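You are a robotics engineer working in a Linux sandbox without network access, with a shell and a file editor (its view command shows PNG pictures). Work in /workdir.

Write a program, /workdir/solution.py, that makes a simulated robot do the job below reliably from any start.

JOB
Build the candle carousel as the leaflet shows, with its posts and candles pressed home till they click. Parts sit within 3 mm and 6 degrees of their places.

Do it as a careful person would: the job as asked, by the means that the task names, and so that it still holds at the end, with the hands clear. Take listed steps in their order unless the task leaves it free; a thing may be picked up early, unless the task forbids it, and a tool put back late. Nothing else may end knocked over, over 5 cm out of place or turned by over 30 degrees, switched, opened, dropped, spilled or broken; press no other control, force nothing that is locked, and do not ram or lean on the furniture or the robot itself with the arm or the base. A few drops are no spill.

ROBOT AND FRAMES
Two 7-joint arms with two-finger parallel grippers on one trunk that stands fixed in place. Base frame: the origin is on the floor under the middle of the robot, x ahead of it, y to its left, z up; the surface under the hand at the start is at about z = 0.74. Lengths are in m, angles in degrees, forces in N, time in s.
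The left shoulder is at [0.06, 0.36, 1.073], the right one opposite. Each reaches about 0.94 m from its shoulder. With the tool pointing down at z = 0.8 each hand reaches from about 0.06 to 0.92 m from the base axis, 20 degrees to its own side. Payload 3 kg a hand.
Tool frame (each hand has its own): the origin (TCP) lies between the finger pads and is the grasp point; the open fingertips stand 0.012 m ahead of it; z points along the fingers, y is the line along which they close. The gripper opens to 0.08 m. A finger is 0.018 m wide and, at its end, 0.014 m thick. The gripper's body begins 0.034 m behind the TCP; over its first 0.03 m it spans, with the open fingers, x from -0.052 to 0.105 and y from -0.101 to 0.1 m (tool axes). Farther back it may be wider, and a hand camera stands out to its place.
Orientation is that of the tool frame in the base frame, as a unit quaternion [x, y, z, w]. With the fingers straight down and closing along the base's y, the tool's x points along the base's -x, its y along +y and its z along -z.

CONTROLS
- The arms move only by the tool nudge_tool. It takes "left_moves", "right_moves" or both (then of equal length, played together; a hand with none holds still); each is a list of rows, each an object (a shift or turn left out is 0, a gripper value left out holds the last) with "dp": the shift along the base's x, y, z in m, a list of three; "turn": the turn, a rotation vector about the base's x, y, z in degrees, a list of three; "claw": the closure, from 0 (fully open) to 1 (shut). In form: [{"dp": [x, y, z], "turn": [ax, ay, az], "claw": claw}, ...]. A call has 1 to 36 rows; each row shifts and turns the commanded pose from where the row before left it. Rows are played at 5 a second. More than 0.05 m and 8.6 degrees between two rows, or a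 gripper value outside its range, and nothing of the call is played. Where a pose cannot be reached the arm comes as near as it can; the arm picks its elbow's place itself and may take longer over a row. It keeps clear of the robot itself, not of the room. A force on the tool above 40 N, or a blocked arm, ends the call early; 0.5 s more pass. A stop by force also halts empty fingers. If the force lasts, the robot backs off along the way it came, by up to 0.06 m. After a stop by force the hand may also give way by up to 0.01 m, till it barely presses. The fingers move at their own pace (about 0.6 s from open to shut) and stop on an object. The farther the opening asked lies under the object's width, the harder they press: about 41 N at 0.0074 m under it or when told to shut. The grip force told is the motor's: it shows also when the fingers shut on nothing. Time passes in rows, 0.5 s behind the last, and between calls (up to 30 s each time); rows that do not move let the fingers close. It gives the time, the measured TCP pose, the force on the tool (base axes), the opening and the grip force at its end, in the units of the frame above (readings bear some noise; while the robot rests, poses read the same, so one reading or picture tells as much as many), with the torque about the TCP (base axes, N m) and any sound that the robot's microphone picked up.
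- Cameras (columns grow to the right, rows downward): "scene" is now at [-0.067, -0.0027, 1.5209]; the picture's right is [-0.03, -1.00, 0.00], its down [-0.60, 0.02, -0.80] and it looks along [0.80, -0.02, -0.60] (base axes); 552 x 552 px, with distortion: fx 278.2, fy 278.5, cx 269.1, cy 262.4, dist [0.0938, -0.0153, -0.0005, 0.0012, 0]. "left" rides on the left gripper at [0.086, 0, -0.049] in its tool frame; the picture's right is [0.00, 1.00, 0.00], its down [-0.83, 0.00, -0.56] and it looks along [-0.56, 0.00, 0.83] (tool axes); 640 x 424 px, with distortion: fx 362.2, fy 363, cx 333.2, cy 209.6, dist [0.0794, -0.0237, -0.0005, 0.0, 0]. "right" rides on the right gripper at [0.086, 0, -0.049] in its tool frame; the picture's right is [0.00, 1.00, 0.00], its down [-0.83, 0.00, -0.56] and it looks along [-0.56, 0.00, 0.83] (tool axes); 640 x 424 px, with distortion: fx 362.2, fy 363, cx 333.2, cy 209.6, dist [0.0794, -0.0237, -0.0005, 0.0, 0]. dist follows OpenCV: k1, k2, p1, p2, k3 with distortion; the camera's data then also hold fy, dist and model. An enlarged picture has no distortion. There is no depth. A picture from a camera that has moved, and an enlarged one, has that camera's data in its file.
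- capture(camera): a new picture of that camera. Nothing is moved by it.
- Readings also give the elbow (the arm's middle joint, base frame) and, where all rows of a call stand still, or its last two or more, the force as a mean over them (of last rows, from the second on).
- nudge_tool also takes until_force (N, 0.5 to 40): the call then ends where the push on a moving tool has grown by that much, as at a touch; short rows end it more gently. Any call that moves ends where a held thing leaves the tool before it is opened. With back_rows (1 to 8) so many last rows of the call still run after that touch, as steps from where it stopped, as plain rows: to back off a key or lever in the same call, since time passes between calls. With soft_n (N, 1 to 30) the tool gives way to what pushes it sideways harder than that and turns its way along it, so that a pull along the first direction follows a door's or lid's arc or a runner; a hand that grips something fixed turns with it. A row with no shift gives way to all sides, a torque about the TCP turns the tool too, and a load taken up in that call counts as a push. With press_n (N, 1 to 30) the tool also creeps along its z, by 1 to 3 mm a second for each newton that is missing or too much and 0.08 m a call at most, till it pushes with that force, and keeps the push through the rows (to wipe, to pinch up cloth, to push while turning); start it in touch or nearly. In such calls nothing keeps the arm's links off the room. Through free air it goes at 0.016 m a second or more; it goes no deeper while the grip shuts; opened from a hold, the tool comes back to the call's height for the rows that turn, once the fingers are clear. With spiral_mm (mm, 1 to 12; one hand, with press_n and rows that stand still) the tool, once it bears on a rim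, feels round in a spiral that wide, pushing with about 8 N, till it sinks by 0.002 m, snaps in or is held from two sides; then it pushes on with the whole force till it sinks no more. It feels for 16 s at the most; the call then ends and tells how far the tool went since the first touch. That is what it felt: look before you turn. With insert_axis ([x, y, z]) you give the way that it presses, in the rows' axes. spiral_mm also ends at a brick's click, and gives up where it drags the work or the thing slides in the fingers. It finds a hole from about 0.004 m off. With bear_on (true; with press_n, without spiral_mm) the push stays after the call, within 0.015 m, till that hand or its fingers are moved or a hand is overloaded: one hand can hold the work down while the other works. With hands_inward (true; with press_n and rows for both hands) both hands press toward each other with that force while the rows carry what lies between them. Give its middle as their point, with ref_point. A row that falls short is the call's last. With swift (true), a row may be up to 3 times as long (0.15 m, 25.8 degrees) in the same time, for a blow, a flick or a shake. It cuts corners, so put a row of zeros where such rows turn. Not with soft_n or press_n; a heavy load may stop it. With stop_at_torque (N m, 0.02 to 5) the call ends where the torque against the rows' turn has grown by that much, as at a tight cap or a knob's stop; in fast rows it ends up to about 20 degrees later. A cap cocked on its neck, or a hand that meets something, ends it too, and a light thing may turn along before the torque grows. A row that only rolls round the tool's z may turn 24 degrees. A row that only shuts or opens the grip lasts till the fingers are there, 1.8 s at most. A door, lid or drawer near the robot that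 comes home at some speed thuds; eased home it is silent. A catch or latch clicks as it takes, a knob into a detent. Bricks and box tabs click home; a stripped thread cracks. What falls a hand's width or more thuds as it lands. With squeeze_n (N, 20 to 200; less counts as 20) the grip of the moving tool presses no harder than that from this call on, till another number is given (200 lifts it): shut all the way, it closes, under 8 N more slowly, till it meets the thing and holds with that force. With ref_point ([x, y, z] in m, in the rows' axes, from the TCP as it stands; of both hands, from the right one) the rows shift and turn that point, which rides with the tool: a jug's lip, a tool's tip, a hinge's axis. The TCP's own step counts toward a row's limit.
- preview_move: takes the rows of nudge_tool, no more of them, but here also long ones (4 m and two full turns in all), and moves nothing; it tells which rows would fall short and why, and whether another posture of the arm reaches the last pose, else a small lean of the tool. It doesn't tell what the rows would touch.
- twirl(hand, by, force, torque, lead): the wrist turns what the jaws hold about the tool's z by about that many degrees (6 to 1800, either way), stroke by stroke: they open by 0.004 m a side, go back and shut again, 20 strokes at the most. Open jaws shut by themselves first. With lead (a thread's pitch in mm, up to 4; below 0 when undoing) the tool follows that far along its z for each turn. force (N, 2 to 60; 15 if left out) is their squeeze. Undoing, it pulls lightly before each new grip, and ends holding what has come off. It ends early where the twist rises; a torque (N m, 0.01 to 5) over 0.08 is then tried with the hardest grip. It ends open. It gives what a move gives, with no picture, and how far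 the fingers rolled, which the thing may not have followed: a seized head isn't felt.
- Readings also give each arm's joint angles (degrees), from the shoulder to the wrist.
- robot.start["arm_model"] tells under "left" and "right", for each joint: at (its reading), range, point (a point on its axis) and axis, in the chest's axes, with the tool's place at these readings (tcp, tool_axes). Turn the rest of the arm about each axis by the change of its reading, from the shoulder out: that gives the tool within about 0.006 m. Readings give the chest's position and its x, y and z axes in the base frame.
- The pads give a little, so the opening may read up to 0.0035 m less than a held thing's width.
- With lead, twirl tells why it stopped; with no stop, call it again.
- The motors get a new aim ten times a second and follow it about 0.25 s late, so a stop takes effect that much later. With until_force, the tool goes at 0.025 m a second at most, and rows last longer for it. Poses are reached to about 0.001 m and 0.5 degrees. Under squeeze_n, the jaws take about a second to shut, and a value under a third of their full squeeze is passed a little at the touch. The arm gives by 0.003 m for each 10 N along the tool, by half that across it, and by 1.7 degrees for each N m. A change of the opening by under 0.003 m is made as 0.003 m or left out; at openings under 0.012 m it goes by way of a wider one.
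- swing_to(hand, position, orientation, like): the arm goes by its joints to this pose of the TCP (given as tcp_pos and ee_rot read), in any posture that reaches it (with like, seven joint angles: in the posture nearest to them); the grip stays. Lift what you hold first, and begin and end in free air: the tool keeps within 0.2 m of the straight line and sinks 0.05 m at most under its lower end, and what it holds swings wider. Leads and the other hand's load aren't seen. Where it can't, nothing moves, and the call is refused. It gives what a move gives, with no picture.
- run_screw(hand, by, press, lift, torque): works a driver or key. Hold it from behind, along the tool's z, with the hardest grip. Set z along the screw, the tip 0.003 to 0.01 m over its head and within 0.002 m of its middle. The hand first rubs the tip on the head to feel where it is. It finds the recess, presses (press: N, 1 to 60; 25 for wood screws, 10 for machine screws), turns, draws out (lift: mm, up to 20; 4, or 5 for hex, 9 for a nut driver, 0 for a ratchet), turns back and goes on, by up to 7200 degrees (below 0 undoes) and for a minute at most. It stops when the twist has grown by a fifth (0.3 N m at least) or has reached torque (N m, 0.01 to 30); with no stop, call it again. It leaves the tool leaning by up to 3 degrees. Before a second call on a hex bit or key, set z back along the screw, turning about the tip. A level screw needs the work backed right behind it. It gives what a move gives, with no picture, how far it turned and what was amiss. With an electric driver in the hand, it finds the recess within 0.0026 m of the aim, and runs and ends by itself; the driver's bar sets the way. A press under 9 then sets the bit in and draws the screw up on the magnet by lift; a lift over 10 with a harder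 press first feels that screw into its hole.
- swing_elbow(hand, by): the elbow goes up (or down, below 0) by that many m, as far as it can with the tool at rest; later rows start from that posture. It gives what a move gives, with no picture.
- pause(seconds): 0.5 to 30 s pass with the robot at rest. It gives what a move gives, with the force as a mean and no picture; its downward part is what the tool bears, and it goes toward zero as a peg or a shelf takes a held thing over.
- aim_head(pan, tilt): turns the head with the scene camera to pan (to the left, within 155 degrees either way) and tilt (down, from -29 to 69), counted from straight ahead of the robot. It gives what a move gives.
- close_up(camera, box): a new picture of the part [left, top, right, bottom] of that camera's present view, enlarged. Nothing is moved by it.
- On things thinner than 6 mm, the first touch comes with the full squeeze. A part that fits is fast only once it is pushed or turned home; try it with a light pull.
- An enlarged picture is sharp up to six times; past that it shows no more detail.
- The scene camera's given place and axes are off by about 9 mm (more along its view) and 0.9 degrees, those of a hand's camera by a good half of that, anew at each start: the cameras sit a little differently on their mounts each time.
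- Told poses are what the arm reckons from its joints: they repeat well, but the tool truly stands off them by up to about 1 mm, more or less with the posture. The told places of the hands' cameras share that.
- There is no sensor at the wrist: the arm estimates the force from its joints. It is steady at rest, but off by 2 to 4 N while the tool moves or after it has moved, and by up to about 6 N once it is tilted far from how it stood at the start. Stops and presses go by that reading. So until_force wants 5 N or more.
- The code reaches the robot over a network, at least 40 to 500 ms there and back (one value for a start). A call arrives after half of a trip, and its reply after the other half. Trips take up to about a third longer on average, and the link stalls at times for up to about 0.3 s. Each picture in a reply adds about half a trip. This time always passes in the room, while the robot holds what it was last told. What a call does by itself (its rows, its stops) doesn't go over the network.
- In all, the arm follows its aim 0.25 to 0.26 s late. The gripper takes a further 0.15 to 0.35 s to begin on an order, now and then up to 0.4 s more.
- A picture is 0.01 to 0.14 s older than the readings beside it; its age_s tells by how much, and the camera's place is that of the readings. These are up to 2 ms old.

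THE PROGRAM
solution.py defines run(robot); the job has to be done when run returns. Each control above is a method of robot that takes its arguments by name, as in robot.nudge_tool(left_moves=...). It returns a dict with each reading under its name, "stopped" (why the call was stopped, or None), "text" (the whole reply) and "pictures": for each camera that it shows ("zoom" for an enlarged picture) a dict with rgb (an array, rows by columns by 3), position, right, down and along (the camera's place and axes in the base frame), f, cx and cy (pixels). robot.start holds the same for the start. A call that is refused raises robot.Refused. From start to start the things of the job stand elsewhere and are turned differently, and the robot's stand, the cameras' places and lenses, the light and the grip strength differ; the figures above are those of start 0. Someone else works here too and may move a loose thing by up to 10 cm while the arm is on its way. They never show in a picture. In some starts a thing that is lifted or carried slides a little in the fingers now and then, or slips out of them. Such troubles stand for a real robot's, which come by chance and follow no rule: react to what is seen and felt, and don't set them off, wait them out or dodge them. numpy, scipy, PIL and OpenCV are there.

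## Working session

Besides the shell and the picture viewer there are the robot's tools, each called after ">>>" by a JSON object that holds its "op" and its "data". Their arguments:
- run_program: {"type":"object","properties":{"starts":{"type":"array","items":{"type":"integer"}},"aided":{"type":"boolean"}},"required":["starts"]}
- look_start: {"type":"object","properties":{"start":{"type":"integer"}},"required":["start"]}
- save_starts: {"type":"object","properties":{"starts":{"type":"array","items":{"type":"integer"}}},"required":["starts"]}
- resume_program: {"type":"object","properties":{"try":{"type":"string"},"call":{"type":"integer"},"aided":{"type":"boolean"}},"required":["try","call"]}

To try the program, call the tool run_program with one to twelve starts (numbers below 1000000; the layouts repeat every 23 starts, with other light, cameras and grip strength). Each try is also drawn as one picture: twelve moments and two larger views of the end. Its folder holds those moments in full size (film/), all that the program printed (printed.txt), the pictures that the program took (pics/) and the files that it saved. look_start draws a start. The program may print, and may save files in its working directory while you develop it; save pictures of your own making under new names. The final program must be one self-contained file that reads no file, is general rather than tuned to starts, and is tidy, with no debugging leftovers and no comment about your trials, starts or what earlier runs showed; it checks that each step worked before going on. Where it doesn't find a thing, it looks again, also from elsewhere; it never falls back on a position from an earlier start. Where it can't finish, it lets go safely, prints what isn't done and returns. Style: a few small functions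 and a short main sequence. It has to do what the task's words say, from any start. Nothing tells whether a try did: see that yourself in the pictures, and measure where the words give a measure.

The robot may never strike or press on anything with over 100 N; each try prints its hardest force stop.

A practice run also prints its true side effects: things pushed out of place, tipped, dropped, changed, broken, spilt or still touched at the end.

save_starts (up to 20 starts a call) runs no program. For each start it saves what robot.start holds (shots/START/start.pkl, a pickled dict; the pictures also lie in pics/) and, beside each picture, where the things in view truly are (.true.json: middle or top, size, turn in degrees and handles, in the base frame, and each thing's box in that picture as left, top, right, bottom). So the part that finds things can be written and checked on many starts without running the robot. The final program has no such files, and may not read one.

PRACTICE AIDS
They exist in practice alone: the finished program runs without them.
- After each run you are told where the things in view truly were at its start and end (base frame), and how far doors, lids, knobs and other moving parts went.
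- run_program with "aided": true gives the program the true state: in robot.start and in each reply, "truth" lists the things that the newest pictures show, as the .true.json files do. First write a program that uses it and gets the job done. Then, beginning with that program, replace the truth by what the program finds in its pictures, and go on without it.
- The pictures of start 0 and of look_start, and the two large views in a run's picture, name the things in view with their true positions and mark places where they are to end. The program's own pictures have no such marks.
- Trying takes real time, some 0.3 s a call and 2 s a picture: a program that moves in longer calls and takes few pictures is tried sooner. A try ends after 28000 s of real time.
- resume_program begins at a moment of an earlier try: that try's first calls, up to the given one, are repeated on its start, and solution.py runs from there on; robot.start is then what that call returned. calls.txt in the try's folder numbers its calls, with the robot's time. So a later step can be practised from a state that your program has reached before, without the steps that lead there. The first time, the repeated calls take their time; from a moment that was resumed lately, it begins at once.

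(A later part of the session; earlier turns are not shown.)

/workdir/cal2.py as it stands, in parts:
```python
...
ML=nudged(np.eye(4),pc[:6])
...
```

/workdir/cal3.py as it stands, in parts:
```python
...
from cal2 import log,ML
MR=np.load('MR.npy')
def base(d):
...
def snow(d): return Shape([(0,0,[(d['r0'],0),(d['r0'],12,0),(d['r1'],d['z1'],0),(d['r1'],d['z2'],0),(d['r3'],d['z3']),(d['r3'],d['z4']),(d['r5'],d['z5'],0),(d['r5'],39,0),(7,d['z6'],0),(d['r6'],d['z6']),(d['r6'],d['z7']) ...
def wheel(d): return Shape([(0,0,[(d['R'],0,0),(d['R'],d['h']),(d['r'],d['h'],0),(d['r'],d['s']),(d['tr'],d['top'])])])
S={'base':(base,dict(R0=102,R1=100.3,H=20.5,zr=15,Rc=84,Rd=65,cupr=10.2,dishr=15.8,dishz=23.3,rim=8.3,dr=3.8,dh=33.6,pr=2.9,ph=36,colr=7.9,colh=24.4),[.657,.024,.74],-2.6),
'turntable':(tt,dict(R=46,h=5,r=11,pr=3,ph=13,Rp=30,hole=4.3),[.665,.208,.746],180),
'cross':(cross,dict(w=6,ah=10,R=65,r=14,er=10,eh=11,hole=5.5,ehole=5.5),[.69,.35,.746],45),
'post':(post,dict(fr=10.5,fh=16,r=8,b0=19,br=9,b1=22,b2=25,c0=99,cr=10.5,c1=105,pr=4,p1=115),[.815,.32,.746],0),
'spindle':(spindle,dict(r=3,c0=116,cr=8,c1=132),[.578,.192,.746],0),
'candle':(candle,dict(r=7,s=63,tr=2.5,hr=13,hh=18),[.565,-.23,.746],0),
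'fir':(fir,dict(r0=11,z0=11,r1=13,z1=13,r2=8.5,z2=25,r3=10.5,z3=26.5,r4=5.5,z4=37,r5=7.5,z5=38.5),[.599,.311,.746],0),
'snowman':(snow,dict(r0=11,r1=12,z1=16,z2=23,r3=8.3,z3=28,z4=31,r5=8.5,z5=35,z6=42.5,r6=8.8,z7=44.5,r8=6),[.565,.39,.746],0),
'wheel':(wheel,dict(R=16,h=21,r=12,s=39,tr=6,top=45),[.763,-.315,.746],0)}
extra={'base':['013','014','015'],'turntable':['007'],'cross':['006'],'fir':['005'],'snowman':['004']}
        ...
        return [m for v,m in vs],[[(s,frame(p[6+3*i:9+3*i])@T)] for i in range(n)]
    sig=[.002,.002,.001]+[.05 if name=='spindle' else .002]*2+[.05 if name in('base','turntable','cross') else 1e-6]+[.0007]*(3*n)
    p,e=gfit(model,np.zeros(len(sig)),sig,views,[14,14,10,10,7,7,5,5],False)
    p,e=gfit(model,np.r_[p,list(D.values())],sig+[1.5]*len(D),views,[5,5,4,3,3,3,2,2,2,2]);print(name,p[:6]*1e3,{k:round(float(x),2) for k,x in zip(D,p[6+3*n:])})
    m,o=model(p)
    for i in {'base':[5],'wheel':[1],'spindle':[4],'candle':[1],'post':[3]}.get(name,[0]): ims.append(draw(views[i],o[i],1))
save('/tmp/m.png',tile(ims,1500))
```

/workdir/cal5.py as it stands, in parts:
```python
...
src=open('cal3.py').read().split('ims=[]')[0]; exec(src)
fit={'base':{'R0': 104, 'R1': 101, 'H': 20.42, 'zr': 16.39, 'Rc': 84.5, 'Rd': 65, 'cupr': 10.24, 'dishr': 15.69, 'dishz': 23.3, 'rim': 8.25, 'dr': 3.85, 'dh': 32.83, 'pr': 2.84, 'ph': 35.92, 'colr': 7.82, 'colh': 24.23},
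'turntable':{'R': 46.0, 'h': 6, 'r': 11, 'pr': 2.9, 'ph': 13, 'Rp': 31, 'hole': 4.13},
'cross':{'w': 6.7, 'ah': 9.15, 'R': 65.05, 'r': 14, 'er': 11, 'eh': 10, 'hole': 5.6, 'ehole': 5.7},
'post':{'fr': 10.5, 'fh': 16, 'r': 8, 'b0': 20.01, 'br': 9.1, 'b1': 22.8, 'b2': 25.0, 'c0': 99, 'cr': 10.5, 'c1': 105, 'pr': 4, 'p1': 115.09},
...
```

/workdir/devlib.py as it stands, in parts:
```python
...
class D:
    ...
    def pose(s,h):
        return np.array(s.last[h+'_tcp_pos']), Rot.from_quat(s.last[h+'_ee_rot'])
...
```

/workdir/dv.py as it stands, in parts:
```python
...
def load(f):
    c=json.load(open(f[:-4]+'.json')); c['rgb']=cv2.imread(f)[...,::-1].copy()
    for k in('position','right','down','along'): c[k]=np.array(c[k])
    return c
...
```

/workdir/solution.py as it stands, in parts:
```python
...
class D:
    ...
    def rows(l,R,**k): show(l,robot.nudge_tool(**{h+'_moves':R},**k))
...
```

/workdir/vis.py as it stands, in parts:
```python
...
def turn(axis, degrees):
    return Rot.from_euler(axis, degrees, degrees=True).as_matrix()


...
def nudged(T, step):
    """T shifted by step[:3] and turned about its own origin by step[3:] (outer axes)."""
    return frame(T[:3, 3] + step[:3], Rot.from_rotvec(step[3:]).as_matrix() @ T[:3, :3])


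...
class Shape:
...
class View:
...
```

```bash
cd /workdir; ls runs/008*; cat runs/008*/out.txt
```

```text
calls.txt
film
film.png
out.txt
pics
printed.txt
solution.py
close 10.9 [0.8153, 0.3807, 0.8322] [0.8, -1.5, 1.8] 0.0161 41.1  []
up 12.1 [0.8144, 0.3797, 0.9227] [0.9, -0.3, -0.2] 0.0161 41.3  []
hover [0.61249604 0.07293805 0.847     ] 16.5 [0.613, 0.0724, 0.8676] [1.0, -0.1, -1.5] 0.0161 40.6  []
down 17.4 [0.6129, 0.0726, 0.8651] [1.2, 0.3, -0.5] 0.0161 41.0  []
down 18.2 [0.6128, 0.0726, 0.8629] [1.7, 0.4, -0.3] 0.0161 41.0  []
down 19.0 [0.6128, 0.0728, 0.8608] [1.1, 0.9, 0.1] 0.0161 41.1  []
down 19.8 [0.6129, 0.0726, 0.8591] [1.1, 0.5, -0.2] 0.0161 41.2  []
down 20.6 [0.6129, 0.0726, 0.857] [1.8, 0.0, 0.4] 0.0161 40.7  []
down 21.4 [0.613, 0.0726, 0.8557] [1.7, -0.2, 0.4] 0.0161 40.9  []
down 22.2 [0.6132, 0.0727, 0.8534] [1.5, -0.5, 0.6] 0.0161 41.1  []
down 23.0 [0.6129, 0.0728, 0.851] [1.3, -0.2, -0.6] 0.0161 41.1  []
down 23.8 [0.6127, 0.0728, 0.8489] [1.5, -0.1, 0.3] 0.0161 40.6  []
down 24.6 [0.6131, 0.0726, 0.8477] [1.0, 0.7, 3.3] 0.0161 41.1  []
down 25.4 [0.6132, 0.0726, 0.8477] [0.6, 0.7, 5.7] 0.0161 40.9  []
down 26.2 [0.6134, 0.0724, 0.8476] [-0.7, 1.5, 9.6] 0.0161 41.0  []
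down 27.0 [0.6138, 0.0721, 0.8474] [-2.1, 2.4, 13.6] 0.0161 40.9  []
down 27.8 [0.6138, 0.0719, 0.8473] [-1.6, 3.1, 16.9] 0.0161 40.7  []
down 28.6 [0.6134, 0.0722, 0.8465] [-4.2, 2.6, 19.3] 0.0161 40.9  ['heard: snap']
down 29.4 [0.6135, 0.0721, 0.8465] [-6.6, 4.9, 23.3] 0.0161 41.0  []
open 31.4 [0.6131, 0.0726, 0.8464] [1.9, -0.3, 0.6] 0.04 0.0  []
up 32.6 [0.6128, 0.0723, 0.9548] [1.4, -1.0, -1.9] 0.04 0.1  []
[([0.612, 0.073, 0.819], -90.0, 0, [0.76, 0.877]), ([0.815, 0.32, 0.804], -90.0, 0, [0.746, 0.863]), ([0.815, 0.26, 0.804], -90.0, 0, [0.746, 0.863]), ([0.815, 0.2, 0.804], -90.0, 0, [0.746, 0.863])]
close 42.2 [0.5653, -0.1704, 0.8014] [-1.6, -0.9, 0.1] 0.0139 40.4  []
up 44.2 [0.5643, -0.1686, 0.8917] [-1.3, -1.4, -0.7] 0.0139 40.5  []
hover [ 0.65309878 -0.06171147  0.833     ] 47.5 [0.6533, -0.0617, 0.8367] [-0.8, -0.5, 0.6] 0.0139 40.9  []
down 48.4 [0.6532, -0.0617, 0.8343] [-0.3, -0.3, 0.9] 0.0139 40.7  []
down 49.2 [0.6533, -0.0617, 0.8335] [-0.3, -0.5, 1.1] 0.0139 40.7  []
down 50.0 [0.6532, -0.0617, 0.831] [-0.6, 0.1, 0.5] 0.0139 41.4  []
down 50.8 [0.6532, -0.0616, 0.829] [-0.4, 0.2, 0.9] 0.0139 40.7  []
down 51.6 [0.6533, -0.0618, 0.8269] [-0.7, 0.6, 1.2] 0.0139 41.3  []
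down 52.4 [0.6535, -0.0624, 0.8252] [0.1, 2.3, 2.1] 0.0139 41.0  []
down 53.2 [0.6529, -0.0619, 0.823] [0.3, 1.6, 2.2] 0.0139 40.7  []
down 54.0 [0.6529, -0.062, 0.8204] [-0.2, 0.5, 1.6] 0.0139 40.7  []
down 54.8 [0.653, -0.0621, 0.8196] [-0.6, 0.5, 3.0] 0.0139 41.4  []
down 55.5 [0.6534, -0.0618, 0.8195] [-1.5, -0.1, 7.5] 0.0139 40.5  []
down 56.4 [0.6537, -0.0614, 0.8194] [-3.3, -0.6, 11.0] 0.0139 40.8  []
down 57.2 [0.6537, -0.0615, 0.8194] [-1.9, 0.6, 12.3] 0.0139 40.4  []
down 58.0 [0.6539, -0.0615, 0.8193] [-2.8, 0.2, 15.9] 0.0139 41.3  []
down 58.8 [0.6537, -0.0618, 0.8184] [-4.3, -0.5, 18.2] 0.0139 40.6  ['heard: snap']
open 60.8 [0.6536, -0.0617, 0.8183] [-0.5, 1.0, 1.5] 0.04 0.1  []
up 62.0 [0.653, -0.0626, 0.9281] [-0.5, -0.2, 0.1] 0.04 0.1  []
[([0.653, -0.062, 0.798], -90.0, 0, [0.763, 0.833]), ([0.565, -0.23, 0.781], -90.0, 0, [0.746, 0.816]), ([0.565, -0.29, 0.781], -90.0, 0, [0.746, 0.816]), ([0.565, -0.35, 0.781], -90.0, 0, [0.746, 0.816])]
lo 65.4 [0.5723, 0.028, 0.8197] [-1.0, -0.1, 3.5] 0.04 0.1 stopped in row 4 (right hand): the force on the tool passed its limit  []
close 66.6 [0.5724, 0.028, 0.8199] [-1.2, -0.1, 4.0] 0.0 31.9  []
drag 68.2 [0.5318, 0.028, 0.8195] [0.0, 0.1, 0.3] 0.0 32.4  []
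drag 69.8 [0.4923, 0.0283, 0.8192] [-1.6, 0.1, 0.3] 0.0 31.5  []
turn 72.0 [0.5122, 0.083, 0.8188] [-0.3, -0.6, 1.3] 0.0 31.9  []
open 73.2 [0.5122, 0.0831, 0.819] [-0.3, -0.5, 1.6] 0.04 0.0  []
up 74.6 [0.5118, 0.0827, 0.9794] [0.0, 0.7, -1.4] 0.04 0.1  []
```

```bash
cd /workdir; sed -e "s/'R': 65.05/'R': 66/; s/'R0': 104, 'R1': 101, 'H': 20.42, 'zr': 16.39, 'Rc': 84.5, 'Rd': 65,/'R0': 106, 'R1': 103, 'H': 20, 'zr': 16, 'Rc': 86, 'Rd': 66,/; s/\[1\]\*16/[1,1,1,1,.01,.01]+[1]*10/" cal5.py > cal6.py; python3 cal6.py | tail -12
cat > cal7.py <<'E'
src=open('cal3.py').read()
src=src.replace("MR=np.load('MR.npy')","p5=np.load('p5.npy');ML=nudged(np.eye(4),p5[:6]);MR=nudged(np.eye(4),p5[6:12])")
src=src.replace("S={'base'","""def wheel(d):
    lines=[]
    for a in range(0,360,45):
        q=np.array([[20,d['y0'],d['z0']],[88,d['y1'],d['z1']],[20,d['y2'],d['z2']],[88,d['y3'],d['z3']]])@turn('z',a).T
        lines+=[q[:2],q[2:]]
    return Shape([(0,0,[(d['R'],d['h']-2,0),(d['R'],d['h']),(d['r'],d['h'],0),(d['r'],d['s']),(d['tr'],d['top'])])],[],lines)
S={'base'""").replace("tr=6,top=45),[.763,-.315,.746],0)","tr=6,top=45,y0=4,z0=14,y1=14,z1=20,y2=-4,z2=10,y3=-14,z3=5),[.763,-.315,.746],12)").replace("('base','turntable','cross')","('base','turntable','cross','wheel')").replace("'wheel':[1]","'wheel':[0,3]").replace("[1.5]*len(D)","[2.5]*len(D)").replace("[5,5,4,3,3,3,2,2,2,2]","[9,9,7,7,5,5,4,3,3,3,2,2,2,2]")
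exec(src)
v=View(load('runs/003_start0/pics/002_left.png'),ML)
def ray(v,u): 
    x=cv2.undistortPoints(np.array([[u]],float),np.array([[v.lens[0],0,v.lens[2]],[0,v.lens[1],v.lens[3]],[0,0,1]]),np.array(v.dist,float))[0,0]
    return v.pose[:3,:3]@np.r_[x,1]
o=v.pose[:3,3];c=[]
for u in((108,387),(545,377)):
    r=ray(v,(639-u[0],423-u[1]));c.append(o+r*(.74-o[2])/r[2]);print('leaflet foot',c[-1])
r=ray(v,(639-128,423-92));print('top',o+r*(c[0][1]-o[1])/r[1])
E
python3 cal7.py turntable cross spindle fir wheel
```

```text
med|off| [0.15, 0.15, 0.16, 0.14, 0.14, 0.2, 0.42, 0.34, 0.42, 0.21, 0.22, 0.29, 0.33, 0.29, 0.45, 0.36, 0.33, 0.33, 0.31, 0.33, 0.21, 0.27, 0.42, 0.33, 0.27, 0.39, 0.2, 0.19, 0.24, 0.35, 0.38, 0.34, 0.3, 0.41, 0.43, 0.41, 0.31]
[  4.285   0.642  -5.324  -2.427   6.938   0.242   1.265  -1.106   4.329  13.71  -11.572   1.569   0.075   0.984   0.111   0.193   0.261  -0.756]
{'R0': 105.84, 'R1': 102.95, 'H': 19.86, 'zr': 15.82, 'Rc': 85.99, 'Rd': 66.01, 'cupr': 8.39, 'dishr': 16.11, 'dishz': 22.83, 'rim': 8.42, 'dr': 3.92, 'dh': 32.6, 'pr': 2.92, 'ph': 35.76, 'colr': 8.03, 'colh': 23.82}
base [-0.247 -0.172 -0.04   0.063]
turntable [-0.245  0.081  0.08  -0.182]
cross [ 0.118 -0.111 -0.032 -0.163]
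post [-0.124  0.298 -0.091 -0.   ]
candle [ 0.233  0.113 -0.181  0.   ]
snowman [0.424 0.265 0.069 0.   ]
wheel [-0.134 -0.363  0.189 -0.   ]
[0.168 0.183 0.319]
med|off| [0.19, 0.18, 0.22]
turntable [ 0.171  0.757 -0.075 -0.899 -1.676 -2.928] {'R': 46.09, 'h': 5.97, 'r': 10.99, 'pr': 2.88, 'ph': 12.99, 'Rp': 31.03, 'hole': 3.71}
med|off| [0.3, 0.25, 0.47]
cross [-0.914  0.949  1.386 -0.498 -0.429 -3.055] {'w': 6.71, 'ah': 9.12, 'R': 65.53, 'r': 13.94, 'er': 10.92, 'eh': 10.06, 'hole': 5.61, 'ehole': 5.7}
med|off| [0.29, 0.32, 0.36, 0.31, 0.14]
spindle [ -2.943  -1.213   0.013 -27.92   37.173   0.   ] {'r': 2.87, 'c0': 115.97, 'cr': 7.98, 'c1': 131.95}
med|off| [0.75, 0.48, 0.42]
fir [ 0.134  1.177  0.403 -1.037 -1.334 -0.   ] {'r0': 10.9, 'z0': 9.64, 'r1': 12.98, 'z1': 11.14, 'r2': 8.24, 'z2': 23.73, 'r3': 10.6, 'z3': 25.22, 'r4': 6.51, 'z4': 36.26, 'r5': 7.57, 'z5': 38.73}
med|off| [0.25, 0.2, 0.12, 0.13, 0.19]
wheel [-0.775  0.107  0.234 -0.335  1.306 -7.593] {'R': 15.95, 'h': 21.89, 'r': 11.97, 's': 39.77, 'tr': 5.97, 'top': 45.76, 'y0': 5.63, 'z0': 13.0, 'y1': 15.25, 'z1': 18.1, 'y2': -5.58, 'z2': 9.1, 'y3': -15.4, 'z3': 4.0}
leaflet foot [0.972 0.498 0.74 ]
leaflet foot [0.987 0.074 0.74 ]
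top [1.111 0.498 1.003]
```

View /tmp/m.png

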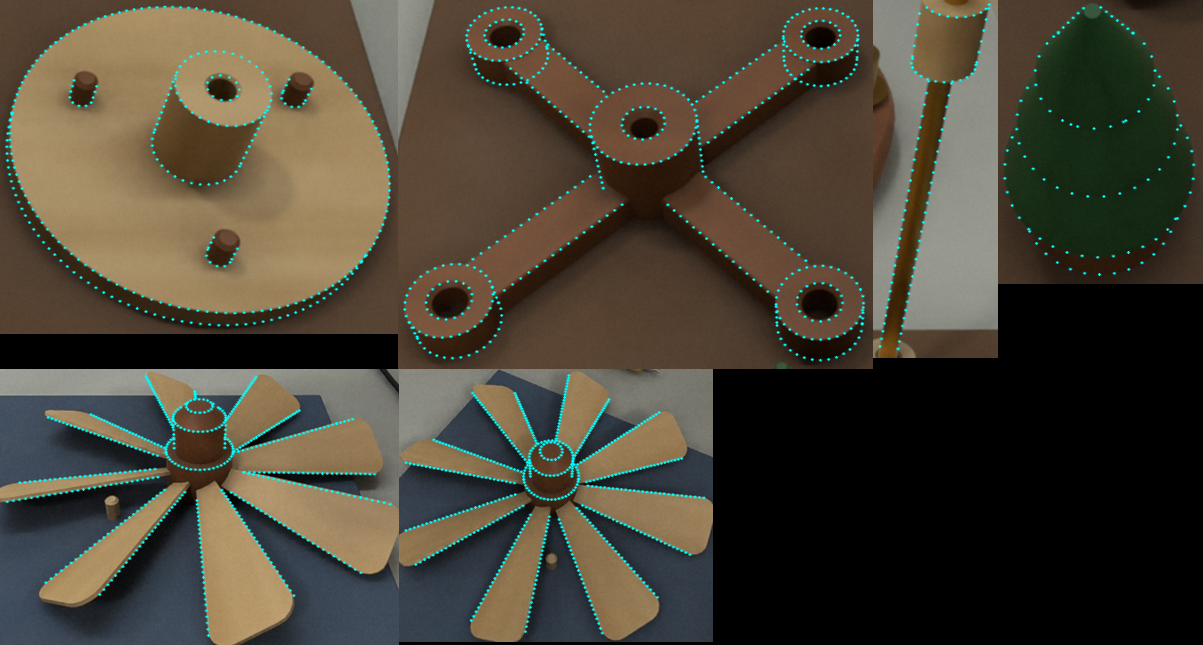

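```bash
mkdir -p /workdir/src; cd /workdir; cat > src/a_geometry.py <<'E'
"""Builds the candle carousel in the order of its leaflet.

The parts are found by fitting their outlines to the hand cameras' pictures. Over its seat, a held
part and the work are measured in the same picture; the part is then lowered by feel and checked.
"""
import itertools
from dataclasses import dataclass

import cv2
import numpy as np
from numpy.linalg import inv, norm
from scipy.optimize import least_squares
from scipy.spatial.transform import Rotation

MM = 0.001
TABLE = 0.74
MAT = TABLE + 6 * MM
TABLE_AREA = (0.38, 1.0), (-0.62, 0.70)


class Trouble(Exception):
    """A step did not go as it should."""


# ---------------------------------------------------------------- poses (4 x 4 matrices)

def frame(position=(0, 0, 0), rotation=np.eye(3)):
    pose = np.eye(4)
    pose[:3, :3], pose[:3, 3] = rotation, position
    return pose


def turned(axis, degrees):
    return frame(rotation=Rotation.from_euler(axis, degrees, degrees=True).as_matrix())


def twist(step):
    return frame(step[:3], Rotation.from_rotvec(step[3:]).as_matrix())


def raised(pose, height):
    return frame((0, 0, height)) @ pose


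def apply(pose, points):
    return np.asarray(points, float) @ pose[:3, :3].T + pose[:3, 3]


def apart(a, b):
    return norm(a[:3, 3] - b[:3, 3])


def lean(a, b=np.eye(4)):
    """The angle between the z axes of two poses, in degrees."""
    return np.degrees(np.arccos(np.clip(a[:3, 2] @ b[:3, 2], -1, 1)))


def tool_attitude(yaw, pitch):
    """Fingers down, then swung forward by pitch; at yaw 0 the camera is on the robot's side."""
    return turned("z", yaw) @ turned("y", 180 - pitch)


def around(radius, count, first=0):
    angles = np.radians(first + np.arange(count) * 360 / count)
    return radius * np.c_[np.cos(angles), np.sin(angles)]


def grid(*axes):
    return np.array(list(itertools.product(*axes)))


# ---------------------------------------------------------------- shapes

def spread(rows, counts):
    """Each row repeated count times, with evenly spaced shares between 0 and 1."""
    counts = np.ceil(counts).astype(int)
    index = np.repeat(np.arange(len(rows)), counts)
    rank = np.arange(len(index)) - np.repeat(np.cumsum(counts) - counts, counts)
    return rows[index], (rank + 0.5) / counts[index]


def box(x, y, z, pose=np.eye(4)):
    """A box from its spans in mm, as (pose of its middle, half sizes)."""
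    low, high = np.array([x, y, z]).T * MM
    return pose @ frame((low + high) / 2), abs(high - low) / 2


SOFT = "no visible rim"


class Shape:
    """Turned profiles (x, y, [(radius, z), ...]), further rims and straight edges in mm, and boxes."""

    def __init__(self, lathes=(), rims=(), lines=(), boxes=()):
        cones = [(x, y, *a[:2], *b[:2]) for x, y, profile in lathes
                 for a, b in zip(profile, profile[1:]) if b[1] > a[1]]
        rims = [(x, y, *a) for x, y, profile in lathes for a in profile if SOFT not in a] + list(rims)
        self.cones = np.reshape(cones, (-1, 6)) * MM
        self.rims = np.reshape(rims, (-1, 4)) * MM
        self.lines = np.reshape(lines, (-1, 2, 3)) * MM
        self.boxes = [(inv(pose), half) for pose, half in boxes]
        self.cloud = np.vstack([self.fixed_edges(5 * MM)[0], self.skin(5 * MM)]
                               + [apply(pose, grid(*[(-1, 1)] * 3) * half) for pose, half in boxes])

    def skin(self, spacing):
        cones, share = spread(self.cones, (self.cones[:, 5] - self.cones[:, 3]) / spacing)
        levels = np.c_[cones[:, :2], cones[:, 2:4] + share[:, None] * (cones[:, 4:] - cones[:, 2:4])]
        return self.circles(levels, spacing)[0]

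    @staticmethod
    def circles(rims, spacing):
        rims, share = spread(rims, np.clip(2 * np.pi * rims[:, 2] / spacing, 10, 140))
        x, y, r, z = rims.T
        c, s = np.cos(2 * np.pi * share), np.sin(2 * np.pi * share)
        return np.c_[x + r * c, y + r * s, z], np.c_[-s, c, 0 * c]

    def fixed_edges(self, spacing):
        points, along = self.circles(self.rims, spacing)
        lines, share = spread(self.lines, norm(self.lines[:, 1] - self.lines[:, 0], axis=1) / spacing)
        way = lines[:, 1] - lines[:, 0]
        return (np.vstack([points, lines[:, 0] + share[:, None] * way]),
                np.vstack([along, way / norm(way, axis=1)[:, None]]))

    def edges(self, eye, spacing):
        """Points on the edges that show from eye, and the edges' directions."""
        edges = [self.fixed_edges(spacing)]
        cones, share = spread(self.cones, (self.cones[:, 5] - self.cones[:, 3]) / spacing / 1.5)
        x, y, r0, z0, r1, z1 = cones.T
        slope, r, z = (r1 - r0) / (z1 - z0), r0 + share * (r1 - r0), z0 + share * (z1 - z0)
        graze = (r0 + slope * (eye[2] - z0)) / np.hypot(eye[0] - x, eye[1] - y)
        real = abs(graze) < 1
        for side in (-1, 1):
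            angle = np.arctan2(eye[1] - y, eye[0] - x) + side * np.arccos(np.clip(graze, -1, 1))
            c, s = np.cos(angle), np.sin(angle)
            edges.append((np.c_[x + r * c, y + r * s, z][real], np.c_[slope * c, slope * s, 1 + 0 * c][real]))
        points, along = (np.vstack(column) for column in zip(*edges))
        shown = ~self.hides(points, eye, -0.12 * MM)
        return points[shown], along[shown]

    def hides(self, points, eye, grow):
        """Which points lie behind the shape, swollen by grow, as seen from eye."""
        x, y, r0, z0, r1, z1 = self.cones.T
        px, py, pz = points.T[:, :, None]
        dx, dy, dz = (eye - points + 1e-9).T[:, :, None]
        ends = np.array([z0 - grow - pz, z1 + grow - pz]) / dz
        near, far = np.maximum(ends.min(0), 0), np.minimum(ends.max(0), 1)
        slope = (r1 - r0) / (z1 - z0)
        r, dr = r0 + grow + slope * (pz - z0), slope * dz
        a = dx * dx + dy * dy - dr * dr
        b = (px - x) * dx + (py - y) * dy - r * dr
        c = (px - x) ** 2 + (py - y) ** 2 - r * r
        deepest = np.min([(a * t + 2 * b) * t + c for t in (near, far, np.clip(-b / a, near, far))], axis=0)
        hidden = ((far > near) & (deepest < 0)).any(1)
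        for to_box, half in self.boxes:
            start = apply(to_box, points)
            ends = np.array([-half - grow - start, half + grow - start]) / (apply(to_box, eye) - start + 1e-9)
            hidden |= np.maximum(ends.min(0).max(1), 0) < np.minimum(ends.max(0).min(1), 1)
        return hidden

    def distance(self, points):
        """The least distance from the points to the shape's boxes."""
        gaps = [np.maximum(abs(apply(to_box, points)) - half, 0) for to_box, half in self.boxes]
        return np.sqrt(min((gap * gap).sum(1).min(initial=1) for gap in gaps))


def hand_shape(opening):
    """The gripper with its camera and wrist, in the tool frame."""
    boxes = [box((-21, 21), (-104, 104), (-70, -34)), box((-27, 27), (-104, 104), (-135, -70)),
             box((-52, -21), (-18, 18), (-90, -50)), box((76, 117), (-17, 17), (-92, -62)),
             box((93, 108), (-17, 17), (-62, -52)), box((27, 76), (-6, 6), (-110, -78)),
             box((-48, 70), (-70, 70), (-260, -112))]
    for side in (-1, 1):
        pad = side * (opening / MM / 2 + np.array([0, 14, 7, 27]))
        boxes += [box((-9, 9), pad[:2], (-10, 12)), box((-11, 11), pad[2:], (-34, -10))]
    return Shape(boxes=boxes)


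# ---------------------------------------------------------------- the kit

@dataclass(eq=False)
class Kind:
    name: str
    shape: Shape
    colours: tuple        # the first is the most telling
    count: int = 1
    fold: int = 0         # turns that leave it the same; 0: any
    grip: float = 0       # height of the grasp over its foot
    width: float = 0      # its thickness there
    lead: float = 0       # how far it goes on after meeting its seat
    clicks: bool = False
    topples: bool = False


def base_shape():
    disc = [(104, 0, SOFT), (106, 4, SOFT), (106, 16, SOFT), (103, 20)]
    pin = [(8, 20), (8, 24), (2.9, 24, SOFT), (2.9, 35, SOFT), (2, 36, SOFT)]
    cup = [(15, 22, SOFT), (16, 23), (10.5, 23, SOFT), (10.5, 37)]
    dowel = [(3.9, 20, SOFT), (3.9, 32.8), (2.7, 34, SOFT)]
    return Shape([(0, 0, disc), (0, 0, pin)] + [(x, y, cup) for x, y in around(86, 4)]
                 + [(x, y, dowel) for x, y in around(66, 4, 45)])


def turntable_shape():
    peg = [(2.9, 6, SOFT), (2.9, 13), (2, 14, SOFT)]
    return Shape([(0, 0, [(46, 0), (46, 6), (11, 6), (11, 30)])] + [(x, y, peg) for x, y in around(31, 3)],
                 rims=[(0, 0, 3.5, 30)])


def cross_shape():
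    arms = [turned("z", yaw) for yaw in range(0, 360, 90)]
    return Shape([(0, 0, [(14, 0, SOFT), (14, 24)])] + [(x, y, [(11, 0), (11, 10)]) for x, y in around(66, 4)],
                 lines=[apply(arm, [(14, y, 9.1), (56, y, 9.1)]) for arm in arms for y in (-6.8, 6.8)],
                 boxes=[box((12, 57), (-6.6, 6.6), (0, 9), arm) for arm in arms])


def wheel_shape():
    spokes = [turned("z", yaw) for yaw in range(0, 360, 45)]
    sides = [(20, 5.6, 13), (88, 15.3, 18.1)], [(20, -5.6, 9.1), (88, -15.3, 4)]
    blade = frame((0, 0, 10.5 * MM)) @ turned("x", 25)
    return Shape([(0, 0, [(16, 0, SOFT), (16, 22), (12, 22, SOFT), (12, 40), (6, 46)])],
                 lines=[apply(spoke, side) for spoke in spokes for side in sides],
                 boxes=[box(x, (-y, y), (-0.3, 0.3), spoke @ blade) for spoke in spokes
                        for x, y in (((16, 45), 5), ((45, 70), 9.5), ((70, 102), 13.5))])


def turned_shape(*profile):
    return Shape([(0, 0, profile)])


BASE = Kind("base", base_shape(), ("brown", "brass", "wood"), fold=4, grip=37 * MM, width=21 * MM)
TURNTABLE = Kind("turntable", turntable_shape(), ("wood", "brown"), fold=3,
                 grip=25 * MM, width=22 * MM, lead=12 * MM)
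FIR = Kind("fir", turned_shape((11, 0, SOFT), (11, 10, SOFT), (13, 11.3), (8.2, 24, SOFT), (10.6, 25.3),
                               (6.3, 36.5, SOFT), (7.6, 38.6), (1, 55, SOFT)),
           ("green",), count=2, grip=28 * MM, width=22 * MM, lead=8 * MM, topples=True)
SNOWMAN = Kind("snowman", turned_shape((11, 0), (11, 12, SOFT), (12.1, 16.6, SOFT), (12.1, 22.3, SOFT), (8.4, 29),
                                       (8.4, 32), (8.7, 34.3, SOFT), (8.7, 39, SOFT), (7, 43, SOFT), (9, 43),
                                       (9, 45), (6, 45, SOFT), (6, 54)),
               ("grey", "red"), grip=25 * MM, width=24 * MM, lead=8 * MM, topples=True)
POST = Kind("post", turned_shape((10.5, 0), (10.5, 16), (8, 16, SOFT), (8, 20, SOFT), (9.1, 22.8), (8, 25, SOFT),
                                 (8, 99, SOFT), (10.5, 99), (10.5, 105), (3.9, 105), (3.9, 115), (2, 117, SOFT)),
            ("wood",), count=4, grip=88 * MM, width=16 * MM, lead=14 * MM, clicks=True, topples=True)
CROSS = Kind("cross", cross_shape(), ("brown",), fold=4, grip=22 * MM, width=28 * MM, lead=12 * MM)
SPINDLE = Kind("spindle", turned_shape((2, 0, SOFT), (2.9, 1), (2.9, 116, SOFT), (8, 116), (8, 132),
                                       (2.9, 132, SOFT), (2.9, 148.8), (1.8, 150, SOFT)),
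               ("brass", "wood"), grip=126 * MM, width=16 * MM, lead=109 * MM, topples=True)
CANDLE = Kind("candle", turned_shape((7, 0), (7, 64), (2, 70, SOFT), (0.6, 70, SOFT), (0.6, 76, SOFT)),
              ("red",), count=4, grip=56 * MM, width=14 * MM, lead=14 * MM, clicks=True, topples=True)
WHEEL = Kind("vane wheel", wheel_shape(), ("wood", "brown"), fold=8, grip=35 * MM, width=24 * MM, lead=18 * MM)
KIT = BASE, TURNTABLE, WHEEL, CROSS, POST, CANDLE, FIR, SPINDLE, SNOWMAN


class Part:
    """A part whose pose is kept relative to what carries it: another part, a hand or nothing."""

    def __init__(self, kind, pose):
        self.kind, self.shape = kind, kind.shape
        self.carrier, self.local = None, pose

    @property
    def pose(self):
        return self.local if self.carrier is None else self.carrier.pose @ self.local

    @pose.setter
    def pose(self, pose):
        self.local = pose if self.carrier is None else inv(self.carrier.pose) @ pose

    def pass_to(self, carrier):
        pose = self.pose
        self.carrier = carrier
        self.pose = pose


E
cat > src/b_vision.py <<'E'
# ---------------------------------------------------------------- seeing

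def colour_masks(rgb, white):
    red, green, blue = np.log(cv2.GaussianBlur(rgb.astype(np.float32), (0, 0), 1) + 4).transpose(2, 0, 1)
    a, b = red - green - white[0], green - blue - white[1]
    return {"wood": (a > 0.08) & (a < 0.33) & (b > a + 0.03) & (b < 0.65),
            "brown": (a > 0.32) & (a < 0.8) & (b > 0.15) & (b < 0.7),
            "brass": (a > 0.1) & (b > 0.6),
            "green": (a < -0.2) & (b > 0.3),
            "red": (a > 0.7) & (b < 0.4),
            "grey": (abs(a) < 0.13) & (abs(b) < 0.11)}


def white_point(rgb):
    """The colour cast of a picture that shows much of the pale table."""
    red, green, blue = np.log(cv2.GaussianBlur(rgb.astype(np.float32), (0, 0), 2) + 4).transpose(2, 0, 1)
    casts = np.dstack([red - green, green - blue])
    pale = (abs(casts - (0, 0.07)) < 0.17).all(2) & (green > np.median(green))
    return np.median(casts[pale], axis=0) if pale.any() else np.zeros(2)


class View:
    """A picture with its camera's pose and lens."""

    def __init__(self, picture, pose, white):
        self.pose = pose
        self.lens = picture["f"], picture.get("fy", picture["f"]), picture["cx"], picture["cy"]
        self.distortion = picture.get("dist", [0] * 5)
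        self.size = np.array(picture["rgb"].shape[1::-1])
        self.image = cv2.GaussianBlur(picture["rgb"].astype(np.float32), (0, 0), 0.7)
        self.masks = colour_masks(picture["rgb"], white)

    def pixels(self, points):
        p = apply(inv(self.pose), points)
        x, y = np.clip(p[..., :2] / np.maximum(p[..., 2:], MM), -1.5, 1.5).T
        k1, k2, p1, p2, k3 = self.distortion
        q = x * x + y * y
        gain = 1 + q * (k1 + q * (k2 + q * k3))
        fx, fy, cx, cy = self.lens
        return np.array([cx + fx * (x * gain + 2 * p1 * x * y + p2 * (q + 2 * x * x)),
                         cy + fy * (y * gain + p1 * (q + 2 * y * y) + 2 * p2 * x * y)]).T

    def inside(self, uv):
        return ((uv > 3) & (uv < self.size - 4)).all(-1)

    def lookup(self, image, uv):
        u, v = np.clip(np.round(uv), 0, self.size - 1).astype(int).T
        return image[v, u].T

    def tint(self, colours):
        """Where one of the colours is at most three pixels away."""
        mask = np.any([self.masks[colour] for colour in colours], axis=0).astype(np.uint8)
        return cv2.dilate(mask, np.ones((7, 7), np.uint8))

    def outline(self, shape, pose, screens=(), spacing=1.5 * MM):
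        """The visible edge points of a shape, their pixels and normals, and their share of all."""
        eye = self.pose[:3, 3]
        points, along = shape.edges(apply(inv(pose), eye), spacing)
        points, along = apply(pose, points), along @ pose[:3, :3].T
        uv = self.pixels(points)
        shown = self.inside(uv)
        for screen in screens:
            back = inv(screen.pose)
            shown[shown] = ~screen.shape.hides(apply(back, points[shown]), apply(back, eye), MM)
        tangent = self.pixels(points + 1e-4 * along) - uv
        normal = tangent[:, ::-1] * (1, -1) / (norm(tangent, axis=1)[:, None] + 1e-12)
        return points[shown], uv[shown], normal[shown], shown.mean()

    def edges_near(self, uv, normal, reach):
        """Offset and clearness (0 to 1) of the best colour step along each normal, within reach pixels."""
        t = np.arange(-reach - 1, reach + 1.01, 0.5)
        line = uv[:, None] + t[:, None] * normal[:, None]
        aside = normal[:, None, ::-1] * (1, -1)
        profile = np.mean([cv2.remap(self.image, (line + k * aside).astype(np.float32), None, cv2.INTER_CUBIC,
                                     borderMode=cv2.BORDER_REPLICATE) for k in (-1, 0, 1)], axis=0)
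        slope = norm(profile[:, 2:] - profile[:, :-2], axis=2) / np.sqrt(profile.mean((1, 2)) + 8)[:, None]
        a, b, c, t = slope[:, :-2], slope[:, 1:-1], slope[:, 2:], t[2:-2]
        merit = ((b >= a) & (b > c)) * np.minimum(b, 1 + b / 10) * np.exp(-(t / reach) ** 2)
        best = np.arange(len(uv)), merit.argmax(1)
        a, b, c, found = a[best], b[best], c[best], merit[best] > 0
        offset = t[best[1]] + found * 0.25 * (a - c) / np.minimum(a - 2 * b + c, -1e-6)
        return offset, found * np.clip((b - 0.2) / 0.5, 0, 1)

    def edge_maps(self, colours):
        """For eight directions, how much each pixel lies near such an edge of these colours."""
        gx, gy = (cv2.Sobel(self.image, -1, dx, 1 - dx) / 8 for dx in (1, 0))
        whole, tint = (gx * gx + gy * gy).sum(2) + 1e-3, self.tint(colours)
        maps = []
        for c, s in around(1, 16)[:8]:
            energy = ((c * gx + s * gy) ** 2).sum(2)
            clear = np.clip(np.sqrt(energy / (self.image.mean(2) + 8)) / 0.7 - 0.3, 0, 1)
            response = (clear * (energy / whole) ** 3 * tint).astype(np.float32)
            maps.append(cv2.GaussianBlur(cv2.dilate(response, np.ones((3, 3))), (0, 0), 1))
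        return np.array(maps)


def agreement(views, kind, pose, screens):
    """The share of a part's visible outline that the pictures bear out; None if too little shows."""
    marks = []
    for view in views:
        _, uv, normal, share = view.outline(kind.shape, pose, [view.hand] + screens)
        if share > 0.25:
            offset, clear = view.edges_near(uv, normal, 2)
            marks.append(np.mean(clear * np.exp(-(offset / 1.3) ** 2) * view.lookup(view.tint(kind.colours), uv)))
    return np.mean(marks) if marks else None


def fit(views, members, pivot, freedom, screens, reaches=(6, 4, 3, 2, 2, 2)):
    """The rigid move that lays the outlines of members [(shape, pose)] on the pictures' edges.

    freedom: the likely size of that move along and about the axes of pivot, in mm and degrees.
    """
    scale = np.r_[np.multiply(freedom[:3], MM), np.radians(freedom[3:])]
    state = np.zeros(6)

    def move(values):
        return pivot @ twist(values * scale) @ inv(pivot)

    for reach in reaches:
        matrix, pull = np.eye(6), -state
        probes = [move(state + 1e-3 * axis) @ inv(move(state)) for axis in np.eye(6)]
        for view, (shape, pose) in itertools.product(views, members):
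            points, uv, normal, _ = view.outline(shape, move(state) @ pose, [view.hand] + screens)
            if len(uv):
                offset, clear = view.edges_near(uv, normal, reach)
                weight = clear / (1 + (3 * offset / reach) ** 2) / reach ** 2
                slopes = np.array([((view.pixels(apply(p, points)) - uv) * normal).sum(1) for p in probes]) * 1e3
                matrix, pull = matrix + slopes * weight @ slopes.T, pull + slopes @ (weight * offset)
        state = state + np.linalg.solve(matrix, pull)
    return move(state)


def fit_resting(views, kind, pose, screens, rise=3):
    """The pose of a part that rests near pose, and how well the pictures agree with it."""
    tilt = 4 if kind is SPINDLE or lean(pose) > 45 else 0.7
    pivot = frame(apply(pose, (0, 0, kind.grip / 2)))
    pose = fit(views, [(kind.shape, pose)], pivot, (4, 4, rise, tilt, tilt, 8), screens) @ pose
    return pose, agreement(views, kind, pose, screens)


def attitudes(kind, fallen):
    """Poses in which a part may rest on a surface, with its middle over the origin."""
    if fallen:
        flat = frame((0, 0, kind.shape.cones[:, 2].max())) @ turned("y", 90)
        middle = frame((0, 0, -kind.shape.cones[:, 5].max() / 2))
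        return [turned("z", yaw) @ flat @ middle for yaw in range(0, 360, 8)]
    if kind.fold:
        return [turned("z", yaw) for yaw in np.arange(0, 360 / kind.fold, 12 if kind is TURNTABLE else 4.5)]
    return [np.eye(4)]


def search(view, kind, area=TABLE_AREA, fallen=False, keep=8):
    """Likely poses of a kind of part within an area, as (agreement, pose), the best first."""
    cell, maps, rough = 0.04, view.edge_maps(kind.colours), []
    shifts = grid(*[np.linspace(-cell / 2, cell / 2, 19)] * 2)
    level = TABLE if kind is BASE else MAT
    for x, y in grid(*(np.arange(low, high + cell / 2, cell) for low, high in area)):
        about = view.pixels(np.c_[shifts * 1.5 + (x, y), np.full(len(shifts), level + 0.015)])
        if not view.lookup(view.masks[kind.colours[0]], about[view.inside(about)]).any():
            continue
        for attitude in attitudes(kind, fallen):
            pose = frame((x, y, level)) @ attitude
            points, uv, normal, share = view.outline(kind.shape, pose, [view.hand], 4 * MM)
            if share < 0.55:
                continue
            slopes = np.stack([view.pixels(points + MM * axis) - uv for axis in np.eye(3)[:2]], 1) / MM
            u, v = np.clip(np.round(uv[:, None] + shifts @ slopes), 0, view.size - 1).astype(int).T
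            direction = np.round(np.arctan2(normal[:, 1], normal[:, 0]) / np.pi * 8).astype(int) % 8
            marks = maps[direction, v, u].mean(1)
            rough.append((marks.max(), frame((*shifts[marks.argmax()], 0)) @ pose))
    chosen = []
    for _, pose in sorted(rough, key=lambda entry: -entry[0]):
        if len(chosen) < keep and all(apart(pose, other) > 0.012 for other in chosen):
            chosen.append(pose)
    fitted = [fit_resting([view], kind, pose, [], rise=6) for pose in chosen]
    return sorted(((mark or 0, pose) for pose, mark in fitted), key=lambda entry: -entry[0])


E
cat > t_search.py <<'E'
import pickle,json,time,sys,types
exec(open('src/a_geometry.py').read()+open('src/b_vision.py').read())
np.set_printoptions(precision=1,suppress=True,linewidth=200)
for s in map(int,sys.argv[1:]):
    st=pickle.load(open(f'shots/{s}/start.pkl','rb'));T=json.load(open(f'shots/{s}/pics/000_scene.true.json'))['things']
    for h in('left','right'):
        c=st['pictures'][h];v=View(c,frame(c['position'],np.c_[c['right'],c['down'],c['along']]),white_point(c['rgb']))
        v.hand=types.SimpleNamespace(shape=hand_shape(.08),pose=frame(st[h+'_tcp_pos'],Rotation.from_quat(st[h+'_ee_rot']).as_matrix()))
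        t0=time.time();out=''
        for k in KIT:
            if (h=='left')==(k in(WHEEL,CANDLE)) and k is not BASE: continue
            r=search(v,k);tr=np.array([t['centre'] for t in T if k.name in t['name']])
            d=[norm(tr[:,:2]-p[:2,3],axis=1).min() for m,p in r]
            good=[];seen=[]
            for (m,p),e in zip(r,d):
                j=norm(tr[:,:2]-p[:2,3],axis=1).argmin()
                if e<.018 and j not in seen: good.append(round(m*100));seen.append(j)
            out+=f" {k.name[:5]} {good}/{max([round(m*100) for (m,p),e in zip(r,d) if e>=.018],default=0)}"
        print(s,h[0],out,'%.0fs'%(time.time()-t0))
E
OMP_NUM_THREADS=1 python3 t_search.py 0 1 2 3 4 5 6 7 8 9 10 11
```

```text
0 l  base [83]/25 turnt [83]/40 cross [89]/25 post [77, 76, 75, 74]/54 fir [77, 68]/14 spind [59]/40 snowm [75]/49 18s
0 r  base [90]/36 vane  [93]/30 candl [66, 64, 63, 60]/24 11s
1 l  base [87]/52 turnt [84]/32 cross [93]/28 post [87, 84, 83, 83]/55 fir [82, 80]/35 spind [59]/40 snowm [82]/45 15s
1 r  base [94]/29 vane  [97]/36 candl [65, 65, 63, 61]/24 9s
2 l  base [76]/38 turnt [78]/36 cross [88]/31 post [79, 76, 74, 72]/52 fir [69, 63]/23 spind [57]/38 snowm [74]/50 19s
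2 r  base [83]/34 vane  [91]/26 candl [59, 55, 49]/42 11s
3 l  base [74]/34 turnt [83]/38 cross [75]/24 post [77, 74, 74, 73]/37 fir [51, 38]/13 spind []/35 snowm [67]/49 18s
3 r  base [88]/49 vane  [94]/33 candl [59, 59, 59, 57]/21 11s
4 l  base [78]/27 turnt [84]/43 cross [90]/33 post [78, 78, 76, 74]/52 fir [61, 59]/0 spind [35]/39 snowm [73]/56 18s
4 r  base [93]/49 vane  [95]/25 candl [66, 65, 64, 58]/30 10s
5 l  base [91]/34 turnt [91]/56 cross [94]/41 post [88, 83, 80, 79]/59 fir [91, 67]/20 spind [53]/41 snowm [86]/41 18s
5 r  base [90]/35 vane  [95]/27 candl [0]/27 7s
6 l  base [89]/32 turnt [89]/32 cross [91]/24 post [84, 83, 81, 66]/50 fir [73, 36]/4 spind [58]/40 snowm [82]/74 13s
6 r  base [84]/36 vane  [94]/20 candl []/0 7s
7 l  base [92]/35 turnt [93]/44 cross [92]/31 post [86, 86, 86, 67]/54 fir [70, 61]/15 spind [89]/36 snowm [83]/47 17s
7 r  base [92]/31 vane  [97]/21 candl []/23 6s
8 l  base [81]/31 turnt [83]/34 cross [90]/32 post [85, 81, 77, 76]/62 fir [84, 83]/23 spind [89]/45 snowm [83]/52 16s
8 r  base [90]/30 vane  [95]/29 candl [64, 63, 62, 58]/0 9s
9 l  base [93]/36 turnt [91]/47 cross [94]/27 post [86, 86, 83, 81]/55 fir [65, 64]/12 spind [62]/48 snowm [88]/53 17s
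9 r  base [89]/33 vane  [95]/33 candl [69, 66, 66, 66]/23 12s
10 l  base [91]/38 turnt [88]/48 cross [94]/32 post [88, 88, 87, 86]/63 fir [72, 69]/12 spind [85]/37 snowm [86]/54 20s
10 r  base [91]/33 vane  [97]/26 candl []/17 8s
11 l  base [81]/32 turnt [80]/29 cross [89]/28 post [70]/79 fir [82, 74]/14 spind [72]/35 snowm [76]/50 16s
11 r  base [88]/43 vane  [94]/29 candl [63, 62, 59, 53]/14 10s
```

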